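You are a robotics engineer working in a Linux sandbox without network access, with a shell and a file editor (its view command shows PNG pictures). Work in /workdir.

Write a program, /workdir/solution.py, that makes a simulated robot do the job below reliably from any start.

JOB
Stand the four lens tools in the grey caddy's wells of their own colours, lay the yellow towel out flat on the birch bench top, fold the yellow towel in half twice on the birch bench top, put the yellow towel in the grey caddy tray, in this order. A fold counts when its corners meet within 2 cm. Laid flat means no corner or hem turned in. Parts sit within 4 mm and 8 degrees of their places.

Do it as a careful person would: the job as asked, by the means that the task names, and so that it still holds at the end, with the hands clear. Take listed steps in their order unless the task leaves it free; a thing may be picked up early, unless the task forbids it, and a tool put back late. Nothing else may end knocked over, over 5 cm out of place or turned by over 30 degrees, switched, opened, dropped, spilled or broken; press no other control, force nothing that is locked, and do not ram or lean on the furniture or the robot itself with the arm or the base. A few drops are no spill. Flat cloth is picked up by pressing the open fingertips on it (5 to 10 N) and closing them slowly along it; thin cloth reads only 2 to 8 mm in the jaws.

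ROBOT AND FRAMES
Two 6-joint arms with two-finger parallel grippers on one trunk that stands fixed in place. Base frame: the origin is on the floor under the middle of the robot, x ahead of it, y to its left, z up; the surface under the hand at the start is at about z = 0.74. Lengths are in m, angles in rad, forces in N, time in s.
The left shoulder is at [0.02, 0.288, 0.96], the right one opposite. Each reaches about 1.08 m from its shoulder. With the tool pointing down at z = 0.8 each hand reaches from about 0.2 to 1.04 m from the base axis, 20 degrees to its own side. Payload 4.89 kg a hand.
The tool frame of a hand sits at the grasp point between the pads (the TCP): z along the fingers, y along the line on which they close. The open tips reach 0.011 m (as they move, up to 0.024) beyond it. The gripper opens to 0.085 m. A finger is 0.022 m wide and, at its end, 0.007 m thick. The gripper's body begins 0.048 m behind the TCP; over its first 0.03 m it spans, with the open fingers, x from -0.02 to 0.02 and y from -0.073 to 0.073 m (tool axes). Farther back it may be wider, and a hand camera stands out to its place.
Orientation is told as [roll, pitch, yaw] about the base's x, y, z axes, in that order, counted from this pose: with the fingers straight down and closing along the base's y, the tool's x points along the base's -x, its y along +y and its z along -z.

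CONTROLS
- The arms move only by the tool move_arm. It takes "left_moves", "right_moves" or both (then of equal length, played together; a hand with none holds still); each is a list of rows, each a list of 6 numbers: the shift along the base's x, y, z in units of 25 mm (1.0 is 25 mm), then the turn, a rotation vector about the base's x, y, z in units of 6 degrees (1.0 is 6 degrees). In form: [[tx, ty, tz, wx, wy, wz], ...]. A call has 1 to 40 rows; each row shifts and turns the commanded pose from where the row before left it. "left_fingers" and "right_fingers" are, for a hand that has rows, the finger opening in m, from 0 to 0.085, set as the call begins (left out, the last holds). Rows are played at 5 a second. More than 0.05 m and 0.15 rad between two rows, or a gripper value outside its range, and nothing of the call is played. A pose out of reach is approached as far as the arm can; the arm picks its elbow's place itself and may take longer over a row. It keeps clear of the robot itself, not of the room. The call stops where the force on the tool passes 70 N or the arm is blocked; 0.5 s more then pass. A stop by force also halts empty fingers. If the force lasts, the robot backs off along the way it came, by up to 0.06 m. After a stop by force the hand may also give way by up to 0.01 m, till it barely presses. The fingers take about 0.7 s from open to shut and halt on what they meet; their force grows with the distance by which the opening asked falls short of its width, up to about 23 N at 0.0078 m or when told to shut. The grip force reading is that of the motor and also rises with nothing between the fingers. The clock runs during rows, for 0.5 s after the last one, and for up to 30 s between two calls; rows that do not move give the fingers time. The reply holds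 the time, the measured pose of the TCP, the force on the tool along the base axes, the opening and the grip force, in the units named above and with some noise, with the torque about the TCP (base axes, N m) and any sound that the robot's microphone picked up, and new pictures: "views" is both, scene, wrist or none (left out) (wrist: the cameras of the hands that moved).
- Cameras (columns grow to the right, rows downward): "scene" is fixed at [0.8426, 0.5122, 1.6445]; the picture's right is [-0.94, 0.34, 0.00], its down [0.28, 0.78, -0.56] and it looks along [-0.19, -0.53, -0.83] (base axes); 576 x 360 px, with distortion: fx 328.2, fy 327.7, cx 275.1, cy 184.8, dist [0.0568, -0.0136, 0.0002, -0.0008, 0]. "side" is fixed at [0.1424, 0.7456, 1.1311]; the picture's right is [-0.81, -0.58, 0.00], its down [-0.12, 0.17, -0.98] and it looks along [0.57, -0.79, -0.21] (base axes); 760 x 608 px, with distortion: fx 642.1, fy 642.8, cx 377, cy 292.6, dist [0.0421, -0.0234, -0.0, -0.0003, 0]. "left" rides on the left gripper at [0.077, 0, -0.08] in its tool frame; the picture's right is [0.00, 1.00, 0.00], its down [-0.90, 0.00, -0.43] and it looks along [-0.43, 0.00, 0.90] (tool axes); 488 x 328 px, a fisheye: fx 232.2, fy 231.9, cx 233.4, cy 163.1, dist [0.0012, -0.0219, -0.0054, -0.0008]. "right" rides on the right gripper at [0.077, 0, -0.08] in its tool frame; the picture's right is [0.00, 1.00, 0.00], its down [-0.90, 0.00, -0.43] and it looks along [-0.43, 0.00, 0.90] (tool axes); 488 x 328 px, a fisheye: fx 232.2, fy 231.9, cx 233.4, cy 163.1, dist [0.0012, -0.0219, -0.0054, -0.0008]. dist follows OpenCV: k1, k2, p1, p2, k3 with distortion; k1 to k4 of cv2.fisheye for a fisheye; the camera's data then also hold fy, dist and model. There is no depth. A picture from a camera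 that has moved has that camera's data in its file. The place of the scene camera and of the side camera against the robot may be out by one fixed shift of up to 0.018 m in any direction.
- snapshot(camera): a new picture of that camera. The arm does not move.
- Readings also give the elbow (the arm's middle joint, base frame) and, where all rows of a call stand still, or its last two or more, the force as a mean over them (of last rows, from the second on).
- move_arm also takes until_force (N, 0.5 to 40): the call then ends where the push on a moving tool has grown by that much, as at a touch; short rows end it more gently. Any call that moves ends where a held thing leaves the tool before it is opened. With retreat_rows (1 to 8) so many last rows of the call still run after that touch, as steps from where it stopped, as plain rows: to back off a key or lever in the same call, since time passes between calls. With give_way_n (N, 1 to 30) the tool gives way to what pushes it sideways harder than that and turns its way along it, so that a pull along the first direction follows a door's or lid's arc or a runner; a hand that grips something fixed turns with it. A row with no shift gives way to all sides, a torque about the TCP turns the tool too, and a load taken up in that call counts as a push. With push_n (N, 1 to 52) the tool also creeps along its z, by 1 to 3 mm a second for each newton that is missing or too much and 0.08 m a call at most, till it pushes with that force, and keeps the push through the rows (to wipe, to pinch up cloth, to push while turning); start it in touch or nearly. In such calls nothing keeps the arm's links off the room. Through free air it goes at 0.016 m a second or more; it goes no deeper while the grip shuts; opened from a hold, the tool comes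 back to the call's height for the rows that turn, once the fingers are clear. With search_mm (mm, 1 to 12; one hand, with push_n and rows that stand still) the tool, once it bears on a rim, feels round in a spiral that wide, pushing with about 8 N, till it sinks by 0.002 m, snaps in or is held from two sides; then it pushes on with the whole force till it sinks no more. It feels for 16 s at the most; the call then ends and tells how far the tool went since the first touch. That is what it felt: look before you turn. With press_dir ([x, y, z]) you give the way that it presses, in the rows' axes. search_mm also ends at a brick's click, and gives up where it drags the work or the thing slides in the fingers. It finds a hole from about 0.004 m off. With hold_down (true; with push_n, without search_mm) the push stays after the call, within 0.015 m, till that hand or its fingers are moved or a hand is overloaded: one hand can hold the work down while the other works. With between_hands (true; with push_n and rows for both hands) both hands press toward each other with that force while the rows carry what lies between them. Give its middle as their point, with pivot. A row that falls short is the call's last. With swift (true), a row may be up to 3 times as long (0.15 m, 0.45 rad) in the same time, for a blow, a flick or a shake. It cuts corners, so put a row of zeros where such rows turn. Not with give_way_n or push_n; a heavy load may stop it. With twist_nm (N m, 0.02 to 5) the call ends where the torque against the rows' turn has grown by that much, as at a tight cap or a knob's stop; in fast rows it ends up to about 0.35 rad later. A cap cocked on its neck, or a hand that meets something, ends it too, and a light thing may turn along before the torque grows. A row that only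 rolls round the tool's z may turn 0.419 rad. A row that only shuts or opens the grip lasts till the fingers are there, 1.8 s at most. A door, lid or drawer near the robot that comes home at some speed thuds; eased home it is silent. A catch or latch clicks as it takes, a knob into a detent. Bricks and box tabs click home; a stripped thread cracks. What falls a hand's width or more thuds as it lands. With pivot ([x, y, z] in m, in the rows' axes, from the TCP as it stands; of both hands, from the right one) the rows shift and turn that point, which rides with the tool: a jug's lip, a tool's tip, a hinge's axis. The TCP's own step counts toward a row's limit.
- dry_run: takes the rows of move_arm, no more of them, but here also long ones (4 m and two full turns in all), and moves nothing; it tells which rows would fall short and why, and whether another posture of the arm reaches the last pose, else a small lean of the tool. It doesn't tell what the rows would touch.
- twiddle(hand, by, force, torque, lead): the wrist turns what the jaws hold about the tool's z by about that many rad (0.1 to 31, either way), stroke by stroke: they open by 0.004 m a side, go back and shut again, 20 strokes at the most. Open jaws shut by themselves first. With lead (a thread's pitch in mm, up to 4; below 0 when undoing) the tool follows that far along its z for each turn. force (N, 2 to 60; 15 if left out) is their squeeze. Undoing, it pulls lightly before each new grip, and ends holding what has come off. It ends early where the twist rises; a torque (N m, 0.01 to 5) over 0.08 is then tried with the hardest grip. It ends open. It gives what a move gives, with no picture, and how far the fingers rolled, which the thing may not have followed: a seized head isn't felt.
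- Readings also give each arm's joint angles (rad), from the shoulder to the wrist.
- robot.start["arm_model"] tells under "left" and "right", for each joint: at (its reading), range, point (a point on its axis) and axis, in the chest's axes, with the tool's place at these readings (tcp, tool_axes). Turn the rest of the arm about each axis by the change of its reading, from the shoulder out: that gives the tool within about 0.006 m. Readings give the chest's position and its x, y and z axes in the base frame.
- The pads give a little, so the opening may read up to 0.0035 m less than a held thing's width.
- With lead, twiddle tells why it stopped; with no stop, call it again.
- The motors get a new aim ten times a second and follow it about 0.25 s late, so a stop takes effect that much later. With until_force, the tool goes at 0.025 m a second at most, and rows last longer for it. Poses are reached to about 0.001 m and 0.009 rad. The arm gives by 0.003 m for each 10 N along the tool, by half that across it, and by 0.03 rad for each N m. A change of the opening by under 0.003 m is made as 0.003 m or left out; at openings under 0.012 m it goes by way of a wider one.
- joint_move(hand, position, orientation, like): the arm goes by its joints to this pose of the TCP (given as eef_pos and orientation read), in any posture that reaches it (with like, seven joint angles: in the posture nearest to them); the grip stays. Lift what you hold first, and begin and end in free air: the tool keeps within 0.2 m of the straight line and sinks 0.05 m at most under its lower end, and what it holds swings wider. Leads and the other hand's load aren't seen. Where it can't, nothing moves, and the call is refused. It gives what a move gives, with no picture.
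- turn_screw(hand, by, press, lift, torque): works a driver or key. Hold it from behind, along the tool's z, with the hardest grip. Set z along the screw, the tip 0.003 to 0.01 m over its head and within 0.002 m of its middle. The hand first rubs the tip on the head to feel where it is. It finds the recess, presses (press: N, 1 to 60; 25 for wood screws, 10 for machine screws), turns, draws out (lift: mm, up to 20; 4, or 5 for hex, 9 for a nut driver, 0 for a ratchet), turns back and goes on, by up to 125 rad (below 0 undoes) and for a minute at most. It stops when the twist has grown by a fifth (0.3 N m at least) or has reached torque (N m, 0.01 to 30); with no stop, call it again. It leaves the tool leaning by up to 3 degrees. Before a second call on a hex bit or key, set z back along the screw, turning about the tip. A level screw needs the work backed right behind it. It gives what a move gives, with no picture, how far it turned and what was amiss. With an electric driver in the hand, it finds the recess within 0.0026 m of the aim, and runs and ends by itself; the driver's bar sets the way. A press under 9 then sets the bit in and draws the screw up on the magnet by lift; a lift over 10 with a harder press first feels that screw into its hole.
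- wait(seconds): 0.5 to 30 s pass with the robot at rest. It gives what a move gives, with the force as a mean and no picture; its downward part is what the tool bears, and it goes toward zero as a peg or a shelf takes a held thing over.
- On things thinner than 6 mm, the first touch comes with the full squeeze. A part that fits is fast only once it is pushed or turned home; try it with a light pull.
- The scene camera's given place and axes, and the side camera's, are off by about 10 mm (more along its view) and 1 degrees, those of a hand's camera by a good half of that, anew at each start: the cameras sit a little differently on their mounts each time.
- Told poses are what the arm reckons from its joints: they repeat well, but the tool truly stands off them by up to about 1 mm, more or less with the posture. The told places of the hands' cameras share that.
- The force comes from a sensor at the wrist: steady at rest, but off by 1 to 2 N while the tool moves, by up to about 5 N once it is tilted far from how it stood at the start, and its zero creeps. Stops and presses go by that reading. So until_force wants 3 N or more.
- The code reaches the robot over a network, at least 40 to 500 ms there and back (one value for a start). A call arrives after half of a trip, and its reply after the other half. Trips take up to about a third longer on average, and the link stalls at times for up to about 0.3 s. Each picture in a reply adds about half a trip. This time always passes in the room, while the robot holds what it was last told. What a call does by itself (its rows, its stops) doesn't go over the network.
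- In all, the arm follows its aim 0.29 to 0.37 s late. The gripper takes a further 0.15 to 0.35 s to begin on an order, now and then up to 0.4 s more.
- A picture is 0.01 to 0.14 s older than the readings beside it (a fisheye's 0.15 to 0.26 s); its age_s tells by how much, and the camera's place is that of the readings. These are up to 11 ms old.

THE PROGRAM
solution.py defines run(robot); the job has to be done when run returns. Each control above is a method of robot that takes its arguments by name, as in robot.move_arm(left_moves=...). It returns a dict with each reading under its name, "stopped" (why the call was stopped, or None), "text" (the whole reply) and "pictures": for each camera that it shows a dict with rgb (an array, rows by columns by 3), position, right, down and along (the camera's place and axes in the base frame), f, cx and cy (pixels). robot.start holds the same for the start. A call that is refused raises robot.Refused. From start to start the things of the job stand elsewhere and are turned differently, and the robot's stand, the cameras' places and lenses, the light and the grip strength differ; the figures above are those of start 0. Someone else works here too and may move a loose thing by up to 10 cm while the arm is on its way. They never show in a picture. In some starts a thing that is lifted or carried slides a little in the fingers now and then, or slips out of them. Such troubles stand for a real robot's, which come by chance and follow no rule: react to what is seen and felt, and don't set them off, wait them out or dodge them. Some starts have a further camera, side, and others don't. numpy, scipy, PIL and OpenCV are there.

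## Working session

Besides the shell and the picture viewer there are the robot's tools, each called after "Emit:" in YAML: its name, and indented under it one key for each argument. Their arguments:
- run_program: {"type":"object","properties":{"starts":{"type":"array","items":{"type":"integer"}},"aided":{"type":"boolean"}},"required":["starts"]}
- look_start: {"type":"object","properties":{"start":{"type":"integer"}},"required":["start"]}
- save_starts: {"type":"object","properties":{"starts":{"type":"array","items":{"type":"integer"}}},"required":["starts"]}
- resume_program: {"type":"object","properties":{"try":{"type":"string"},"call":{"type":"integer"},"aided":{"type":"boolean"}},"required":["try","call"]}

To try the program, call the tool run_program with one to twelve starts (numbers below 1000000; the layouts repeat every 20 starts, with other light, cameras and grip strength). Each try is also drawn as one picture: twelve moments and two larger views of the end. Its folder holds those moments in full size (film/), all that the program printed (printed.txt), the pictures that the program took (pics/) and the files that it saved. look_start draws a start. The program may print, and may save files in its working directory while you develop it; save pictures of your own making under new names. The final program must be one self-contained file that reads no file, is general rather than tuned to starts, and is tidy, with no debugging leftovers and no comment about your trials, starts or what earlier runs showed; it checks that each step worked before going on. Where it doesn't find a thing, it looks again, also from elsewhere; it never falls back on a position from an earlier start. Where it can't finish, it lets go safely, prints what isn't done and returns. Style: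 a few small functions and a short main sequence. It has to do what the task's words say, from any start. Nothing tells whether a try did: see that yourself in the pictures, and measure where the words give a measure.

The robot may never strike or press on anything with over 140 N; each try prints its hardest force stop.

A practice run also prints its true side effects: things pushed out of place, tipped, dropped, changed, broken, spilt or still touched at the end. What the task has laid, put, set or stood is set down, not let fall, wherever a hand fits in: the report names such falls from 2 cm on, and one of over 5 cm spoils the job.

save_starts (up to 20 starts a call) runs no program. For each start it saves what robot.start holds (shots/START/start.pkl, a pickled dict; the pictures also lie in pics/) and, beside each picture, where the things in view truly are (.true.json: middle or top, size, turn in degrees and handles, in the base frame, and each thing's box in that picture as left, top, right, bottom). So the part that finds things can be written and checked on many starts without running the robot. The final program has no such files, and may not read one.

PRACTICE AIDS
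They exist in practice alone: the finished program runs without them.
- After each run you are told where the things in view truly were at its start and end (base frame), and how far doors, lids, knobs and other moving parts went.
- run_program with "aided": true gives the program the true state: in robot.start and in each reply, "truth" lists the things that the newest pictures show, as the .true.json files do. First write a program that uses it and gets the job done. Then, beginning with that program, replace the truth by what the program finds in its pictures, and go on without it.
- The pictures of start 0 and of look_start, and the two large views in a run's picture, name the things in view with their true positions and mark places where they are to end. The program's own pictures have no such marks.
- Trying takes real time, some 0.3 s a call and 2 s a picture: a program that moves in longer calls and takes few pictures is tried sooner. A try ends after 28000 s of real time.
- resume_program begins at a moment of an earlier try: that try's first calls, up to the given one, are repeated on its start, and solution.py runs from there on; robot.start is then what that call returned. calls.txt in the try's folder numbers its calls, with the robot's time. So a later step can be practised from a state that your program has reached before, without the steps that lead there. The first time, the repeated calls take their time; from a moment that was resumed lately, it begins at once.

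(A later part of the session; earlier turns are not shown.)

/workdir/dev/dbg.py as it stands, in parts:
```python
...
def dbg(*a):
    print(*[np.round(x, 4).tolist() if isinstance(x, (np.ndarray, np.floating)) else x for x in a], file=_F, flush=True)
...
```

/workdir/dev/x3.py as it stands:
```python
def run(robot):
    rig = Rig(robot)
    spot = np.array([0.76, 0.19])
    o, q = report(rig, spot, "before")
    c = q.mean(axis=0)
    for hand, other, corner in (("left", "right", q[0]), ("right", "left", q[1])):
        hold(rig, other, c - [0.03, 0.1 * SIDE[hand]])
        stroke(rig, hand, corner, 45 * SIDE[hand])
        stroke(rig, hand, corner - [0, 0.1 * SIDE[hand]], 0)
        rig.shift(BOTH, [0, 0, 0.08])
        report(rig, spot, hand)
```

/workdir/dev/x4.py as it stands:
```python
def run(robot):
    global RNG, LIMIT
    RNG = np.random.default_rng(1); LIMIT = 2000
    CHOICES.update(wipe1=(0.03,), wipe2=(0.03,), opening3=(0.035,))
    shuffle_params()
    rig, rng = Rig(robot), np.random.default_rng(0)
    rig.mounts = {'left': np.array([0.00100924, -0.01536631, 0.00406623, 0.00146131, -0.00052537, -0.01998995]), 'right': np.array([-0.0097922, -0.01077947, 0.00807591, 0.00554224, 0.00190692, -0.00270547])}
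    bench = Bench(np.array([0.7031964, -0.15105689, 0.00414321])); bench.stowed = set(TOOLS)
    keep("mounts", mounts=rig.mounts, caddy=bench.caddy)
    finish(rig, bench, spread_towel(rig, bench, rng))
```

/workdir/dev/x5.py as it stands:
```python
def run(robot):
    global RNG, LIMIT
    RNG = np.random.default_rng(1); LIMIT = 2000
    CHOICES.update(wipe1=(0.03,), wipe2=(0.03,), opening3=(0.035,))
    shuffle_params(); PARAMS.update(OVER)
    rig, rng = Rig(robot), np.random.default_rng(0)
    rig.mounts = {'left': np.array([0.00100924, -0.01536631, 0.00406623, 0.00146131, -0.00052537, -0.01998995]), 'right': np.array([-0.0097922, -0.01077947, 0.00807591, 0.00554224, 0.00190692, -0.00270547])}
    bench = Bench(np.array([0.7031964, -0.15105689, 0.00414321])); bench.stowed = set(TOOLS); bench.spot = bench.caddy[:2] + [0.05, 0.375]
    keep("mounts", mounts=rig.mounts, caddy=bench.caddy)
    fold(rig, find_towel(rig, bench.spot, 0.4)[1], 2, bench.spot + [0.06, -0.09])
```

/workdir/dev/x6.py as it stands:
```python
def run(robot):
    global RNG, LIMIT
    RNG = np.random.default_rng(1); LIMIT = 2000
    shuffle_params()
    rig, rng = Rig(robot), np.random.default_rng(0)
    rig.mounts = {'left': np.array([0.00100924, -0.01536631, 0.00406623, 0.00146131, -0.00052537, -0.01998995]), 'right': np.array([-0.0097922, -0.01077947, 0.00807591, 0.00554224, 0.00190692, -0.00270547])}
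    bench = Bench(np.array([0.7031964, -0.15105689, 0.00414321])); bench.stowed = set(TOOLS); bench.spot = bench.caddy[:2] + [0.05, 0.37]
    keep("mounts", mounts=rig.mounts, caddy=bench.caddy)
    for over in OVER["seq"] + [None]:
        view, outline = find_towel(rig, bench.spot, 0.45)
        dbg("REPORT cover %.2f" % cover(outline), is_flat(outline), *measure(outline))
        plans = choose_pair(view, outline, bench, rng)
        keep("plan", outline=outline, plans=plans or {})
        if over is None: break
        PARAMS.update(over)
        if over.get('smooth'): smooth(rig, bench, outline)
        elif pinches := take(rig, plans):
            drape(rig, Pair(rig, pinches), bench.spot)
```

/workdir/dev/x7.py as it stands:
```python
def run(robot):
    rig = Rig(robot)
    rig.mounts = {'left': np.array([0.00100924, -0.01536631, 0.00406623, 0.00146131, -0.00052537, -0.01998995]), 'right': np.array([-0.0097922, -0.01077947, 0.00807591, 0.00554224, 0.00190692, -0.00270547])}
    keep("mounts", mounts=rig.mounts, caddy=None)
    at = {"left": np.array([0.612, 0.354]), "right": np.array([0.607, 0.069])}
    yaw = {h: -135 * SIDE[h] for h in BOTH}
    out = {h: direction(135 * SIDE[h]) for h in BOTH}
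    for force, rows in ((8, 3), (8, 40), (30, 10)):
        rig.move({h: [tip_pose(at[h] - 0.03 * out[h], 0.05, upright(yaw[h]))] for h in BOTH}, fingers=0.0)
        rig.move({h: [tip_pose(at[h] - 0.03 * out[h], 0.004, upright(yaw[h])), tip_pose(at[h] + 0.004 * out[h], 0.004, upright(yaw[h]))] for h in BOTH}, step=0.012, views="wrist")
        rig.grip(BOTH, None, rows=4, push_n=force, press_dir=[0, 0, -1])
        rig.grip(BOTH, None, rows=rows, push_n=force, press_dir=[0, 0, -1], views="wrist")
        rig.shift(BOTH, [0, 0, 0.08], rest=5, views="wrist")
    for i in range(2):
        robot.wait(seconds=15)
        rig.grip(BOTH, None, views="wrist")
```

View /tmp/a.png

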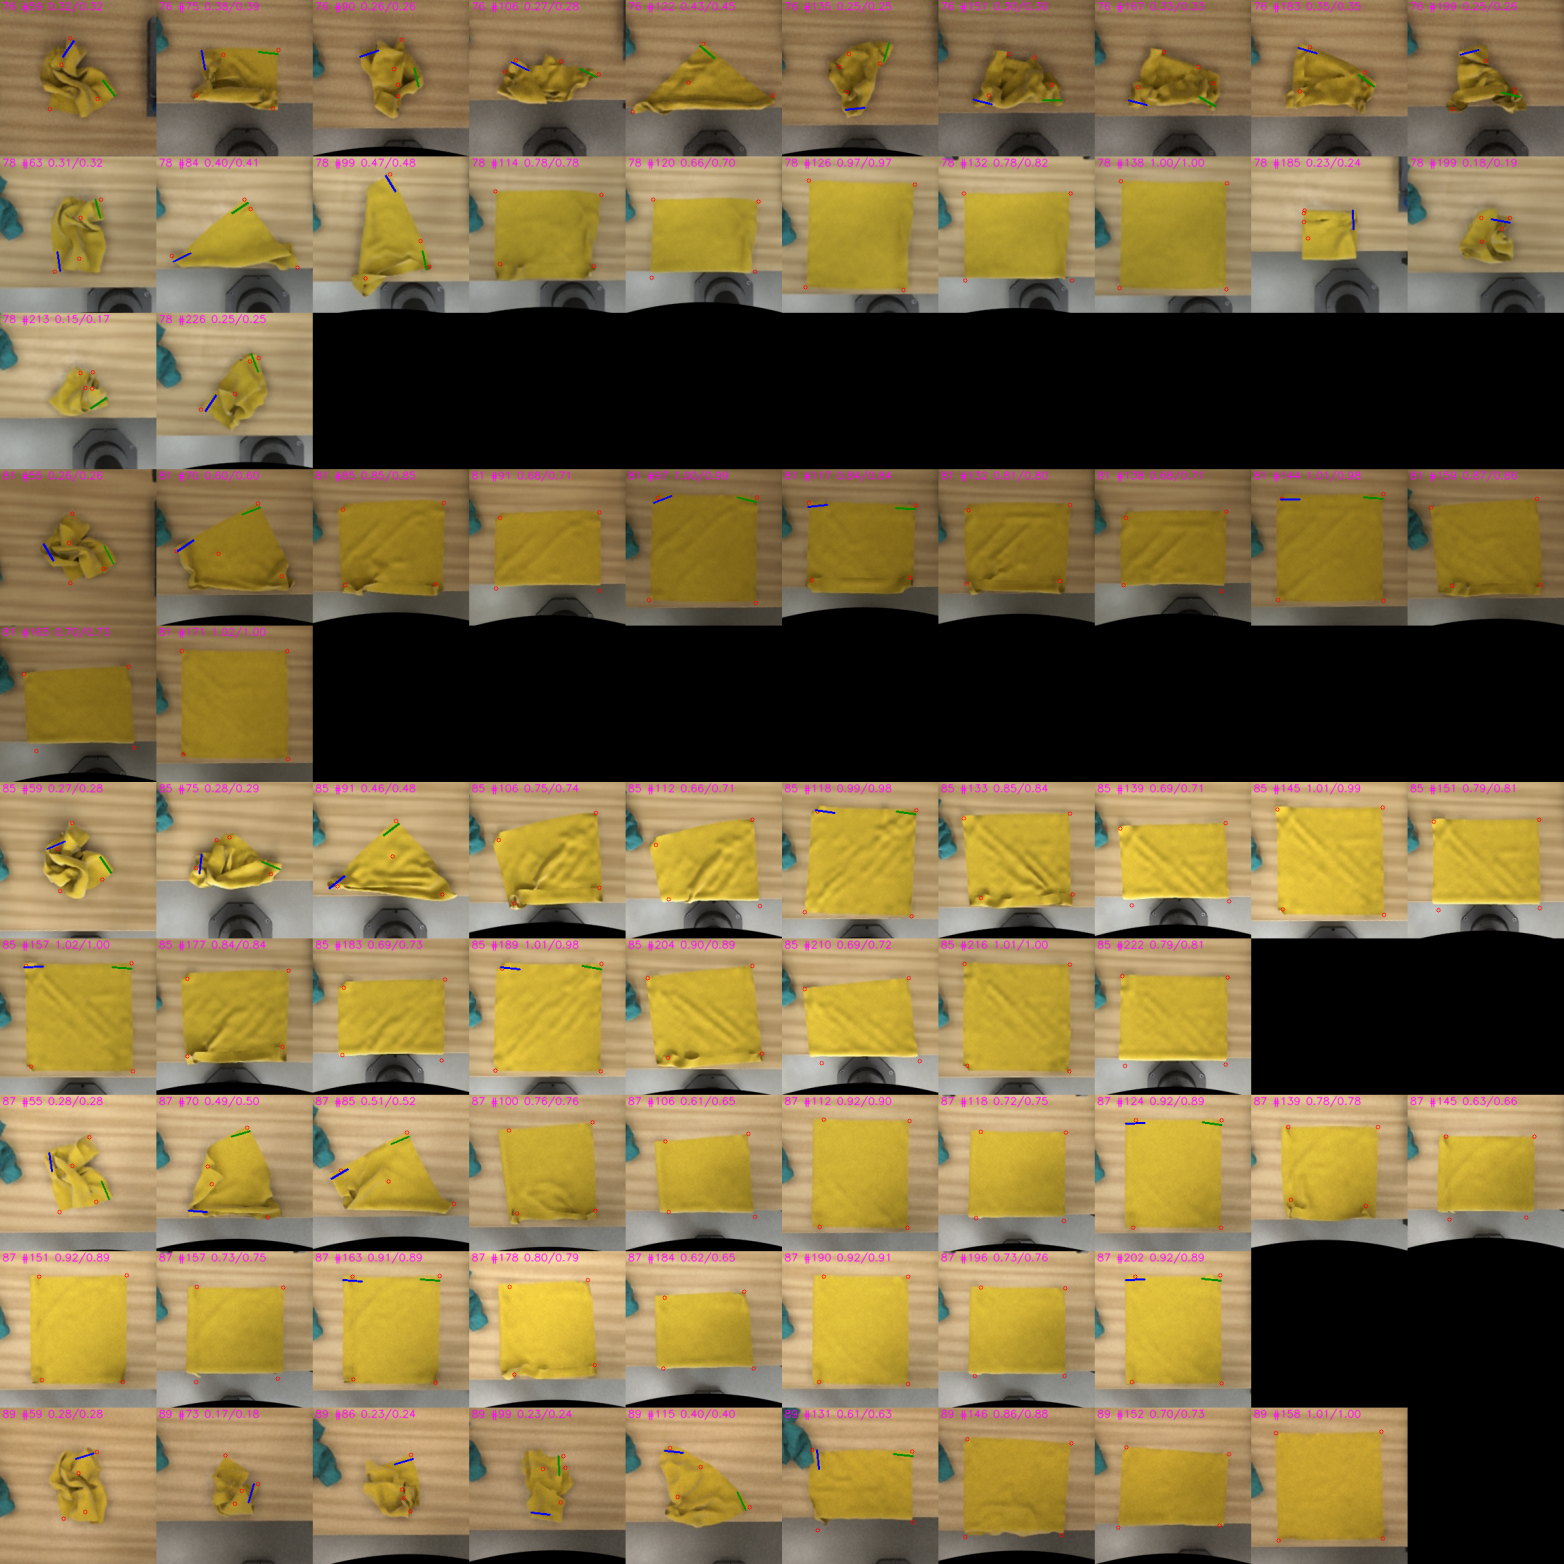

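```bash
cd /workdir/dev; python3 - <<'PY'
import glob,re,ast,numpy as np
for d in sorted(glob.glob('../runs/042_start*')):
    last=None
    for l in open(d+'/dbg.txt'):
        if l.startswith('      towel'): last=np.array(ast.literal_eval(re.search(r'\[\[.*\]\]',l)[0]))-[0,0,0.74]
        if l.startswith('ROUND') and float(l.split()[2])>0.96:
            a=re.findall(r'\[[^\[\]]*\]',l); s=np.linalg.norm(last[:,:2]-np.roll(last[:,:2],-1,0),axis=1)
            print(d[-2:],'flat',l.split()[3],'gaps',np.round(1000*np.array(eval(a[1]))).astype(int),'true sides',np.round(1000*s).astype(int),' '.join('%d,%d,%d'%tuple(np.round(1000*x)) for x in last))
        if l.startswith('FOLD'): print('     ',l[:5],' '.join('%d,%d,%d'%tuple(np.round(1000*x)) for x in last))
PY
python3 folds.py 042 71,72,73,74,81,89 6 0.72
```

```text
71 flat True gaps [5 4 4 4] true sides [313 304 317 307] 843,275,1 530,271,15 526,-33,9 843,-32,1
      FOLD1 798,128,5 789,131,17 484,133,-1 487,130,-12
      FOLD2 676,134,2 673,138,3 673,137,5 670,134,6
      FOLD2 867,-160,7 870,-163,6 871,-167,7 870,-175,5
72 flat True gaps [4 3 6 3] true sides [316 311 315 312] 577,330,9 893,329,2 893,18,1 578,18,1
      FOLD1 844,196,11 843,194,1 548,190,-29 537,194,-13
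      FOLD2 705,194,3 705,192,1 717,185,15 721,185,7
      FOLD2 933,-123,6 928,-115,8 925,-122,5 924,-116,5
73 flat False gaps [23  3  2 11] true sides [310 316 283 280] 534,332,1 528,22,8 844,14,2 812,295,1
73 flat True gaps [4 3 6 7] true sides [309 318 304 307] 843,322,10 847,13,1 529,10,3 536,314,18
      FOLD1 796,173,1 490,178,-21 486,181,-18 783,175,21
73 flat True gaps [1 4 6 8] true sides [315 317 302 307] 846,329,4 844,14,1 527,19,2 539,321,20
      FOLD1 797,179,4 487,178,-20 487,182,-18 784,177,21
74 flat True gaps [4 4 4 6] true sides [316 315 310 316] 578,230,4 581,-86,1 896,-84,1 894,226,1
      FOLD1 848,82,3 535,83,-11 545,78,-29 843,80,1
      FOLD2 701,89,3 720,79,4 715,82,17 698,86,1
      FOLD2 938,-223,9 933,-226,7 935,-229,6 931,-214,7
75 flat True gaps [1 3 7 3] true sides [308 313 307 316] 849,375,4 844,67,1 531,71,10 533,378,12
      FOLD1 795,226,1 492,227,-24 488,229,-16 789,227,15
78 flat False gaps [2 4 1 5] true sides [315 287 313 313] 749,329,1 434,338,5 426,51,1 737,16,1
78 flat True gaps [1 2 4 5] true sides [315 315 312 312] 752,335,1 437,340,4 434,25,1 746,23,1
      FOLD1 701,181,3 699,183,7 391,183,-14 391,180,-18
      FOLD2 560,195,4 553,199,3 528,198,6 480,186,8
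81 flat False gaps [13  8  4  6] true sides [314 309 293 300] 585,286,1 577,-28,1 886,-32,1 884,261,1
81 flat False gaps [14  3  3  8] true sides [310 314 297 299] 579,275,1 578,-35,5 892,-35,1 878,262,1
81 flat True gaps [ 2  5  4 11] true sides [310 317 307 305] 893,275,10 892,-35,1 575,-36,5 588,271,13
      FOLD1 847,133,1 537,131,-17 534,132,-11 835,124,18
      FOLD2 722,135,1 717,134,20 721,133,20 717,128,15
      FOLD2 918,-161,18 923,-175,5 921,-166,5 921,-164,6
85 flat False gaps [12  5  3  5] true sides [313 312 290 297] 482,193,1 470,-120,5 782,-134,1 777,156,1
85 flat False gaps [ 2  3  6 12] true sides [309 317 298 294] 789,173,18 796,-136,1 479,-140,2 495,158,14
85 flat False gaps [ 2  3  6 12] true sides [310 317 300 295] 789,175,18 797,-135,1 480,-140,2 494,160,14
85 flat False gaps [14  4  3  9] true sides [311 316 292 300] 480,179,1 477,-132,8 793,-134,1 779,158,1
85 flat False gaps [ 3  3  6 13] true sides [309 315 300 299] 795,172,8 794,-137,1 479,-136,7 496,164,13
85 flat False gaps [ 2  4  5 13] true sides [310 314 301 300] 791,174,7 795,-136,1 481,-139,7 491,162,13
89 flat True gaps [7 2 6 2] true sides [309 315 307 313] 948,14,1 944,323,1 629,316,11 635,9,12
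      FOLD1 588,178,-23 893,179,10 895,180,13 584,182,-4
      FOLD2 767,171,13 758,181,7 759,182,9 771,176,2
      FOLD2 978,-129,7 972,-111,9 973,-105,6 969,-102,6
```

View /tmp/a.png

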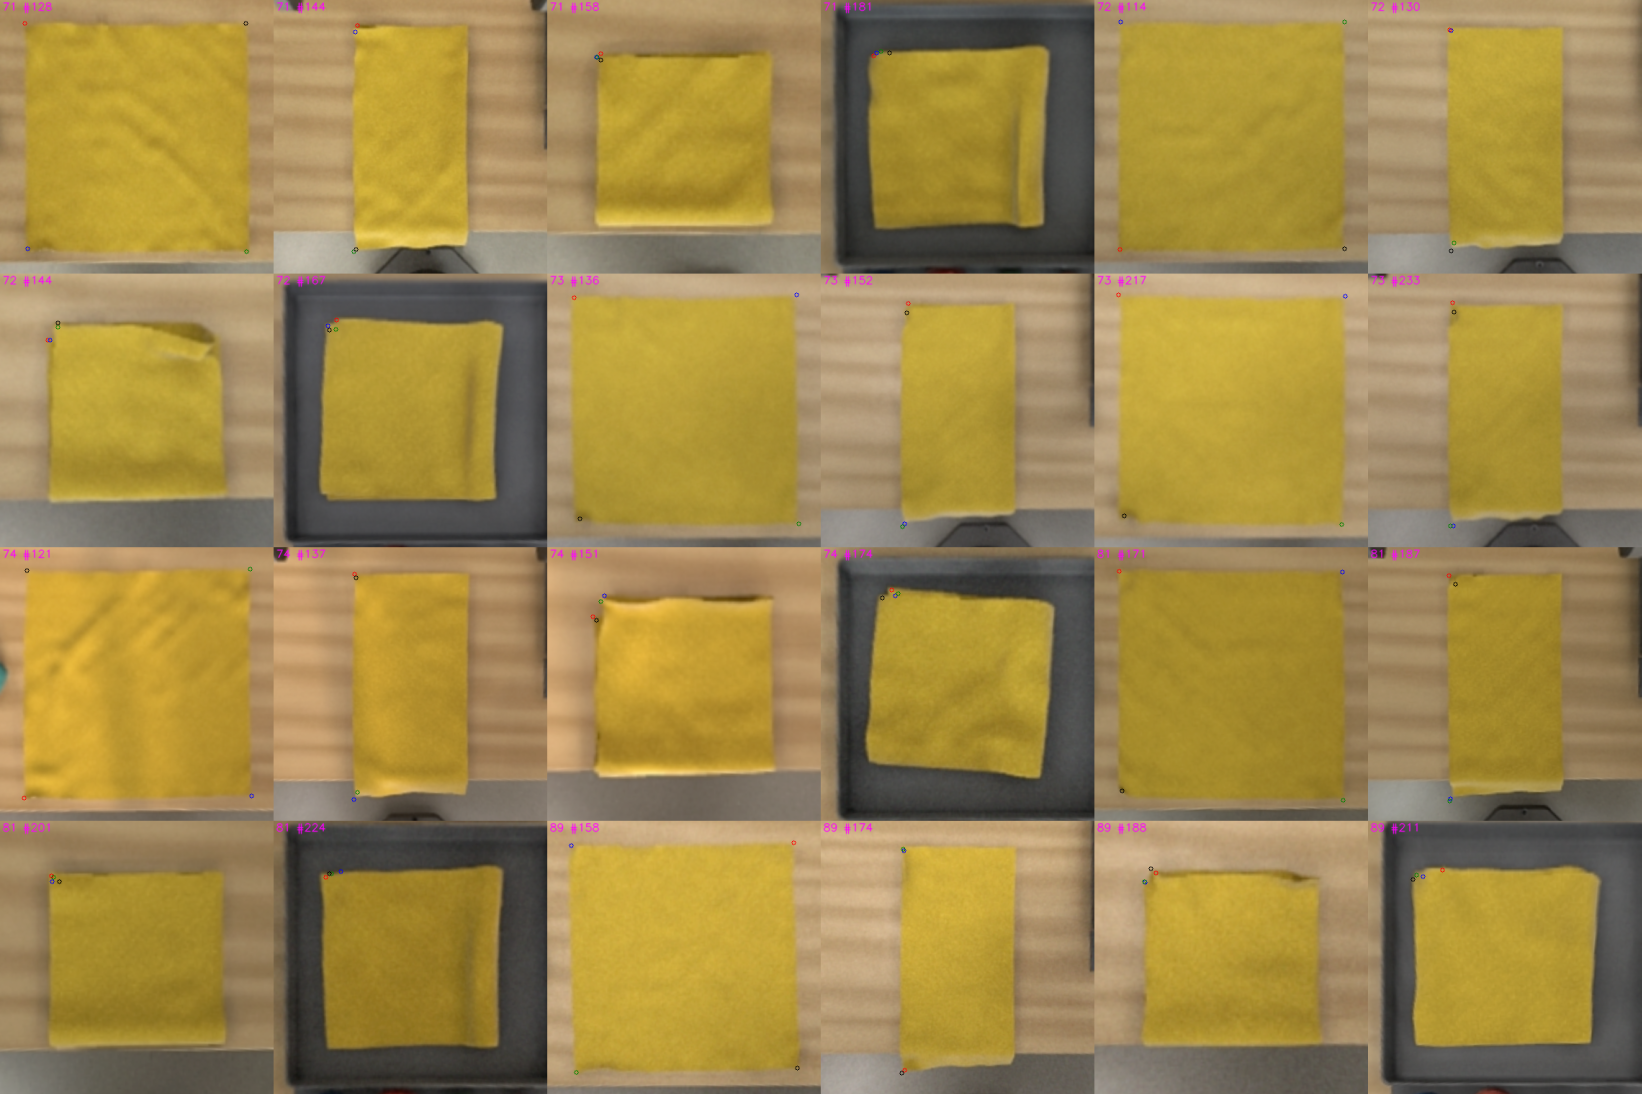

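```bash
cd /workdir/dev; for f in e1.py e2.py e3.py e4.py e5.py e6.py e7.py; do echo "== $f"; grep -n -A3 "^CHOICES" $f | cut -c1-330; done; ls old; for f in x1.py x2.py x3.py x4.py x5.py x6.py x7.py xb.py xc.py; do echo "== $f $(wc -l < $f)"; done; cd ../runs; ls -d 0* | sed 's/_start.*//' | uniq -c | awk '{printf "%s:%s ",$2,$1}'; echo; grep -h "^REPORT [0-9]" 0[23]*/dbg.txt | cut -c1-200
```

```text
== e1.py
== e2.py
== e3.py
== e4.py
== e5.py
5:CHOICES = dict(opening=(0.024, 0.032, 0.042), tilt=(0, 2), skew=(0, 0.707), release=(0.012, 0.025), wipe=(0.0, 0.04, 0.04),
6-               slack=(0.004,), drop=(0.008,), share=(0.0, 0.25, 0.5), opening2=(0.035, 0.05))
7-def P(name, hand):
8-    return PARAMS[name][hand == "right"]
== e6.py
5:CHOICES = dict(gap=(0.004, -0.012), sweep=(0.18, 0.23), height=(0.004,), wipe=(0.005, 0.02, 0.04), release=(0.04,), press=(0, 0, 3),
6-               bias1=(0.005,), wipe1=(0.001, 0.03), inset2=(0.065, 0.078), bias2=(0.005,), opening2=(0.065, 0.082), force2=(7, 10),
7-               sweep2=(0.08,), wipe2=(0.04,), opening3=(0.045, 0.06), gap3=(0.005,), lift3=(0.06,), wipe3=(0.015,))
8-def P(name, hand):
== e7.py
5:CHOICES = dict(sweep=(0.2,), wipe=(0.02,), height=(0.004,), release=(0.06,), along=(0.025,), inset=(0.012,), opening=(0.056,), low=(0.27, 0.32), end=(0.15,), drag=(5,), pad=(0.02,), over=(0.07,), spread=(0.005,), level=(0.003,), frame=(15,),
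6-               edge1=(0, 1), bias1=(0.0,), inset1=(0.018,), opening1=(0.045,), force1=(7,), wipe1=(0.001, 0.03),
7-               bias2=(0.0,), inset_left=(0.026,), inset_right=(0.028,), opening2=(0.045,), again1=(0,), again2=(0.045,), mid=(0.012,), force2=(10,), wipe2=(0.001, 0.03), splay_left=(4,), splay_right=(28,),
8-               opening3=(0.035, 0.05), gap3=(0.005,), force3=(7,), lift3=(0.06,), wipe3=(0.015,))
p1_core.py
p2_rig.py
p3_tools.py
p4_cloth.py
p4_sym2.py
p4_twoway.py
v10
v11
v12
v8
v9
== x1.py 26
== x2.py 27
== x3.py 11
== x4.py 10
== x5.py 10
== x6.py 18
== x7.py 16
== xb.py 77
== xc.py 23
002:1 003:6 004:3 005:8 006:1 007:1 008:12 009:1 010:1 011:1 012:1 013:1 014:1 015:1 016:1 017:1 018:1 019:12 020:1 021:1 022:1 023:1 024:1 025:12 026:1 027:1 028:1 029:1 030:12 031:1 032:1 033:1 034:1 035:1 036:1 037:1 038:1 039:1 040:1 041:1 042:12 
REPORT 16:49:55 {'stage': 2, 'stop': 1, 'again2': 0, 'shut2': 0.006, 'opening2': 0.052}
REPORT 16:52:51 {'stage': 2, 'stop': 1, 'again2': 0, 'shut2': 0.008, 'opening2': 0.06}
REPORT 17:05:34 {'stage': 1}
REPORT 17:33:10 {'stage': 1}
REPORT 17:43:59 {'stage': 1}
REPORT 17:57:01 {'stage': 2}
REPORT 18:12:39 {'stage': 2}
```

```bash
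cd /workdir/dev; cat cstat.py pstat.py wstat.py | head -90; cat zoom.py
```

```text
from rounds import *
ims=[];labs=[];rows=[]
for run in sorted(glob.glob('../runs/%s_start*'%sys.argv[1])):
    L=pickle.load(open(run+'/log.pkl','rb')); m=[e for e in L if e['tag']=='mounts'][0]
    for e in L:
        if e['tag']=='pic' and 'left' in e['st']['pictures']: last=e
        if e['tag']=='round':
            t=towel(last['st']); o=e['outline']
            if cover(o)<0.94: continue
            q=quadrangle(o); tc=np.array(t['own_corners']); tc=tc[[np.linalg.norm(tc[:,:2]-c,axis=1).argmin() for c in q]]
            sd,g=measure(o); v=View(last['st']['pictures']['left'],m['mounts']['left'])
            rows.append('%s #%d held %s '%(run[-2:],last['n'],'near' if e['way']>0 else 'far ')+' | '.join('g%2d d%2d z%2d'%(1000*g[i],1000*np.linalg.norm(tc[i,:2]-q[i]),1000*(tc[i,2]-0.74)) for i in range(4)))
print('\n'.join(rows))
import sys,pickle,glob,numpy as np,collections
def towel(st): return next((t for t in st.get('truth') or [] if t['name']=='yellow towel'),None)
rows=[]
for run in sorted(glob.glob('../runs/%s_start*'%sys.argv[1])):
    L=pickle.load(open(run+'/log.pkl','rb'))
    for i,e in enumerate(L):
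        if e['tag']!='pinch': continue
        pics=[p for p in L[i:] if p['tag']=='pic']
        j=next((k for k in range(i+1,len(L)) if L[k]['tag'] in('plan',)),len(L))
        after=[p for p in L[i:j] if p['tag']=='pic']
        pre=[p for p in L[:i] if p['tag']=='pic' and towel(p['st'])][-1]
        for h,p in e['plans'].items():
            k=h=='right'; t0=towel(pre['st']); c0=np.array(t0['own_corners'])
            out=np.array([np.cos(np.radians(p['outward'])),np.sin(np.radians(p['outward']))])
            tip=p['xy']+out*p['opening']/2; ci=np.linalg.norm(c0[:,:2]-tip,axis=1).argmin()
            st=pics[1]['st']; w=st[h+'_gripper_width']; g=st[h+'_gripper_force']
            hang=next((q for q in after if q['st'][h+'_eef_pos'][2]>1.05 and q['st'][h+'_gripper_width']<0.02 and towel(q['st'])),None)
            r=dict(run=run[-2:],n=pics[1]['n'],h=h[0],att=e['attempt'],o=p['opening'],tilt=e['params']['tilt'][k],out=round(p['outward']%360),d=np.linalg.norm(c0[ci,:2]-tip)*1e3,gap=(tip-c0[ci,:2])@out*1e3,z0=(c0[ci,2]-.74)*1e3,cov=t0['lies_open'],w=w*1e3,g=g,rel=e['params']['release'][k],wipe=e['params']['wipe'][k])
            if hang and w>0.001:
                r['hang']=np.round(1e3*(np.array(towel(hang['st'])['own_corners'][ci])-hang['st'][h+'_eef_pos'])).astype(int).tolist(); r['hw']=hang['st'][h+'_gripper_width']*1e3
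                low=[q for q in after if q['n']>hang['n'] and q['st'][h+'_eef_pos'][2]<0.78]
                if low and towel(after[-1]['st']):
                    r['end']=np.round(1e3*(np.array(towel(after[-1]['st'])['own_corners'][ci])-[*low[0]['st'][h+'_eef_pos'][:2],0.74])).astype(int).tolist()
            rows.append(r)
pickle.dump(rows,open('/tmp/rows.pkl','wb'))
for key in ('o','tilt','att'):
    print(key,{v:'%d/%d'%(sum(r['w']>1 for r in rows if r[key]==v and (key=='att' or r['att']==0)),sum(r[key]==v and (key=='att' or r['att']==0) for r in rows)) for v in sorted({r[key] for r in rows})})
for r in sorted(rows,key=lambda r:(r['o'],r['tilt'])):
    if r['att']==0 and r['d']<22 and r['cov']>0.55: print('%(run)s #%(n)3d %(h)s o%(o).3f t%(tilt)d out%(out)3d gap%(gap)3.0f z%(z0)2.0f w%(w).1f/%(g)2.0f'%r,r.get('hang',''),'r%(rel).3f W%(wipe).2f'%r,r.get('end',''))
import pickle,glob,sys,numpy as np
N={'orange brush':(0.020,0.781,-0.088),'green swab tube':(0.027,0.78,-0.0362),'blue spray bottle':(0.032,0.787,0.084),'red blower':(0.040,0.796,0.024)}
res={k:[] for k in N}
for run in sorted(sum([glob.glob('../runs/%s_start*'%a) for a in sys.argv[1:]],[])):
    try: L=pickle.load(open(run+'/log.pkl','rb'))
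    except Exception: continue
    cad=None
    for e in L:
        if e['tag']=='mounts': break
        if e['tag']!='pic' or 't' not in e['st'] or not e['st'].get('truth'): continue
        st=e['st']; p=np.array(st['right_eef_pos'])
        for t in st['truth']:
            if t['name']=='grey caddy': cad=t
        if 'force on the tool changed' not in (st['stopped'] or ''): continue
        for t in st['truth']:
            if t['name'] in N and cad and st['right_gripper_force']>10 and np.linalg.norm((t['centre']-p)[:2])<0.01:
                w=np.array(cad['centre'][:2])+[-0.113,N[t['name']][2]]
                d=np.array(t['centre'][:2])-w
                if np.linalg.norm(d)<0.02: res[t['name']].append((*d*1e3,1e3*(t['centre'][2]-N[t['name']][1]),t['tilt'],run[-2:],*(p[:2]-w)*1e3))
for k,v in res.items():
    print(k)
    print('  in ',' '.join('%s:%.0f,%.0f'%(x[4],x[0],x[1]) for x in v if x[2]<12))
    print('  out',' '.join('%s:%.0f,%.0f'%(x[4],x[0],x[1]) for x in v if x[2]>=12))
import sys,pickle; sys.path.insert(0,'..')
from mont import *
# zoom.py cols scale run:cam:n1,n2 ... (crop round the fingertips)
ims=[];lab=[]
for a in sys.argv[3:]:
    run,cam,ns=a.split(':'); ns=[int(n) for n in ns.split(',')] if '-' not in ns else range(int(ns.split('-')[0]),int(ns.split('-')[1])+1)
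    r,s=run.split('.')
    for e in pickle.load(open(f'../runs/{r}_start{s}/log.pkl','rb')):
        if e['tag']=='pic' and e['n'] in ns:
            for c in cam.split(','):
                if c in e['st']['pictures']:
                    im=e['st']['pictures'][c]['rgb'][...,::-1][140:260,160:310]
                    im=(255*(im/255.)**0.7).astype(np.uint8)
                    ims.append(cv2.resize(im,None,fx=float(sys.argv[2]),fy=float(sys.argv[2]),interpolation=cv2.INTER_CUBIC)); lab.append(f"{s} #{e['n']} {c[0]}")
mont(ims,'/tmp/a.png',int(sys.argv[1]),1,lab)
```

```bash
cd /workdir/dev; for r in 008 019 025 030; do echo == $r; grep -h "^ROUND" ../runs/${r}_start*/dbg.txt | grep -o "{.*" | python3 -c "
import sys,ast,collections
c=collections.defaultdict(set)
for l in sys.stdin:
    for k,v in ast.literal_eval(l).items():
        for x in (v if isinstance(v,(list,tuple)) else [v]): c[k].add(x)
print({k:sorted(v) for k,v in c.items() if len(v)>1 or k in('along','inset','opening')})"; done; sed -n '/^def drape/,/^def spread_towel/p' old/p4_twoway.py; python3 cstat.py 019 2>&1 | head -40
```

```text
== 008
{'opening': [0.024, 0.032, 0.042], 'tilt': [0, 2], 'skew': [0, 0.707], 'release': [0.012, 0.025], 'wipe': [0.0, 0.04], 'share': [0.0, 0.25, 0.5], 'opening2': [0.035, 0.05]}
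== 019
{'gap': [-0.012, 0.004], 'sweep': [0.18, 0.23], 'wipe': [0.005, 0.02, 0.04], 'press': [0, 3], 'wipe1': [0.001, 0.03], 'inset2': [0.065, 0.078], 'opening2': [0.065, 0.082], 'force2': [7, 10], 'opening3': [0.045, 0.06]}
== 025
{'wipe': [0.02, 0.04], 'wipe1': [0.001, 0.03], 'wipe2': [0.001, 0.03], 'opening3': [0.035, 0.05]}
== 030
{'along': [0.025], 'inset': [0.012], 'opening': [0.056], 'low': [0.27, 0.32], 'edge1': [0, 1], 'wipe1': [0.001, 0.03], 'wipe2': [0.001, 0.03], 'opening3': [0.035, 0.05]}
def drape(rig, pair, spot, way):
    """Lift the towel by two points, draw it taut and lay it down toward the robot (way -1) or away from it (1)."""
    ahead = np.array([way, 0])
    pair.half -= 0.005
    if pair.go((pair.start + spot) / 2, 0.16, pair.skew / 2) and pair.go(spot - [0.03, 0], 0.35):
        pair.stretch()
        run_up = next((x for x in np.arange(0.23, 0, -0.01)
                       if all(r[2, 2] < -0.52 for _, r in pair.poses(spot - x * ahead, 0.33).values())), 0)
        dbg("   way", way, "run-up", run_up, "half", pair.half)  #D
        if (all(map(rig.holding, BOTH)) and pair.go(spot - run_up * ahead, 0.33, rest=2)
                and pair.go(spot - run_up * ahead, P("low") if way > 0 else 0.27, views="both")):
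            end = spot + (0.135 if way > 0 else 0.16) * ahead
            pair.go(end - 0.05 * ahead, 0.03, step=0.025, views="both")
            pair.go(end, P("height"), step=0.015, views="wrist")
            return let_go(rig, BOTH, {h: [0, P("wipe") * SIDE[h]] for h in BOTH}, P("release"))
    holders = [h for h in BOTH if rig.holding(h)]
    return lay_down(rig, holders[0], spot) if holders else let_go(rig, BOTH)


def stroke(rig, bench, hand, xy, outward, depth):
    """Sweep the shut fingertips outward over the towel's edge at xy, from so far within it."""
    start, end = xy - depth * direction(outward), xy + 0.035 * direction(outward)
    end[1] = max(end[1], bench.caddy[1] + 0.145)
    for yaw in sorted(wrap(outward + np.array([90, -90, 0, 180])), key=lambda a: (abs(a) > 100, abs(wrap(2 * (a - outward))) < 90, a * SIDE[hand])):
        position, rotation = carry_pose(hand, end, P("level"), yaw)
        if rotation[2, 2] < -0.75 and clearance(hand_points(0) @ rotation.T + position, bench.places()) > 0.01:
            if rig.move({hand: [tip_pose(start, 0.05, rotation)]}, fingers=0.0):
                rig.move({hand: [tip_pose(start, P("level"), rotation), (position, rotation), tip_pose(end, 0.04, rotation)]}, step=0.012, views="wrist")
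            return


def smooth(rig, bench, outline, fresh):
    """Stroke turned-in corners and hems outward while the other hand holds the towel down."""
    corners, gaps = quadrangle(outline), measure(outline)[1]
    centre = corners.mean(axis=0)
    for hand, other, own in (("left", "right", (3, 0)), ("right", "left", (2, 1))):
        strokes = []
        for i in own[:1] if fresh else own:
            short = [j for j in (-1, 1) if np.linalg.norm(corners[i] - corners[(i + j) % 4]) < 0.97 * TOWEL]
            if fresh or short or gaps[i] > 0.009:
                strokes.append((corners[i], heading(corners[i] - centre), max(0.07, 2 * gaps[i] + 0.035)))
            strokes += [(corners[i] + 0.09 * unit(corners[(i - j) % 4] - corners[i]), heading(corners[i] - corners[(i + j) % 4]), 0.07)
                        for j in short]
        dbg("   smooth", hand, [(round(s[1]), round(s[2], 3)) for s in strokes])  #D
        if strokes:
            hold = centre - [0.02, 0.1 * SIDE[hand]]
            rig.move({other: [carry_pose(other, hold, 0.12, 0), carry_pose(other, hold, 0.01, 0)],
                      hand: [carry_pose(hand, centre + [-0.1, 0.15 * SIDE[hand]], 0.12, 0)] * 2}, fingers={other: 0.03, hand: 0.0})
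            rig.grip([other], None, rows=4, push_n=8, press_dir=[0, 0, -1], hold_down=True)
            for xy, outward, depth in strokes:
                stroke(rig, bench, hand, xy, outward, depth)
            rig.shift(BOTH, [0, 0, 0.1])


def spread_towel(rig, bench, rng):
32 #214 held far  g 8 d 4 z 1 | g 4 d 9 z14 | g28 d39 z 1 | g10 d22 z 1
33 #142 held near g 3 d 5 z 1 | g 3 d 4 z 1 | g15 d11 z 1 | g14 d17 z 1
33 #157 held far  g18 d32 z 1 | g 9 d 3 z 1 | g10 d 7 z 7 | g 8 d12 z 1
33 #178 held far  g20 d37 z 1 | g 7 d 4 z 1 | g13 d13 z 7 | g16 d20 z 1
34 #127 held near g11 d10 z 1 | g 7 d 4 z 1 | g19 d16 z 2 | g 9 d 8 z 1
34 #148 held far  g18 d19 z 1 | g 1 d 3 z 9 | g14 d13 z 8 | g 7 d 6 z 1
35 #145 held far  g11 d 9 z 1 | g 1 d 9 z21 | g 8 d 4 z 1 | g 6 d 3 z 6
35 #166 held far  g11 d 9 z 1 | g 1 d 7 z17 | g22 d28 z 1 | g 9 d 7 z 7
35 #187 held far  g13 d10 z 1 | g 0 d 4 z16 | g22 d26 z 1 | g 8 d 5 z 6
35 #208 held far  g14 d11 z 1 | g 1 d 5 z15 | g22 d31 z 1 | g11 d 7 z 4
36 #148 held near g 3 d11 z11 | g 8 d 6 z 2 | g11 d 9 z12 | g12 d18 z21
37 #173 held far  g11 d15 z16 | g 8 d13 z17 | g28 d37 z 1 | g 9 d10 z13
38 #118 held far  g 2 d 3 z 7 | g11 d 8 z12 | g 3 d 0 z 1 | g 8 d 9 z 1
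38 #139 held near g 4 d 2 z 5 | g12 d 9 z12 | g 8 d 3 z 1 | g 8 d10 z 1
38 #154 held far  g 6 d10 z 3 | g10 d 8 z 7 | g 5 d 2 z 4 | g 6 d 8 z 2
39 #104 held far  g 1 d 5 z12 | g17 d34 z 1 | g 1 d 1 z 4 | g 7 d 4 z 1
39 #131 held near g 2 d 4 z11 | g20 d35 z 1 | g13 d10 z 2 | g34 d29 z 1
39 #182 held far  g 3 d 5 z15 | g21 d30 z 1 | g 4 d11 z 1 | g12 d13 z15
39 #203 held near g 5 d 6 z15 | g22 d36 z 1 | g 4 d14 z 1 | g25 d24 z 5
40 #101 held far  g15 d20 z 1 | g 1 d 3 z 9 | g14 d11 z 7 | g 1 d 5 z 1
40 #128 held near g17 d17 z 1 | g 2 d 1 z 2 | g21 d18 z 1 | g37 d55 z 1
40 #149 held far  g13 d24 z 1 | g13 d11 z 1 | g14 d13 z 8 | g 4 d 1 z 1
40 #170 held far  g16 d26 z 1 | g10 d10 z 1 | g16 d13 z 1 | g10 d 5 z 1
41 #88 held near g18 d27 z 1 | g 3 d 4 z 3 | g19 d35 z 1 | g 6 d 2 z 4
41 #145 held near g 6 d 6 z 1 | g18 d31 z17 | g 7 d 8 z13 | g 4 d 2 z21
41 #160 held far  g 7 d 7 z 1 | g19 d38 z11 | g 8 d 8 z10 | g 5 d 3 z19
41 #181 held near g 6 d 4 z 1 | g19 d36 z12 | g 6 d 5 z 1 | g 5 d 2 z20
42 #116 held near g 0 d 1 z 1 | g 8 d 4 z 1 | g19 d31 z 1 | g 1 d 4 z13
43 #90 held near g10 d13 z10 | g 2 d 4 z 4 | g18 d20 z 1 | g 0 d 2 z11
43 #132 held near g 8 d10 z10 | g 1 d 5 z 2 | g20 d20 z 1 | g 4 d 9 z15
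43 #147 held far  g15 d14 z 3 | g 6 d 3 z 3 | g12 d 9 z 1 | g 3 d 7 z 9
```

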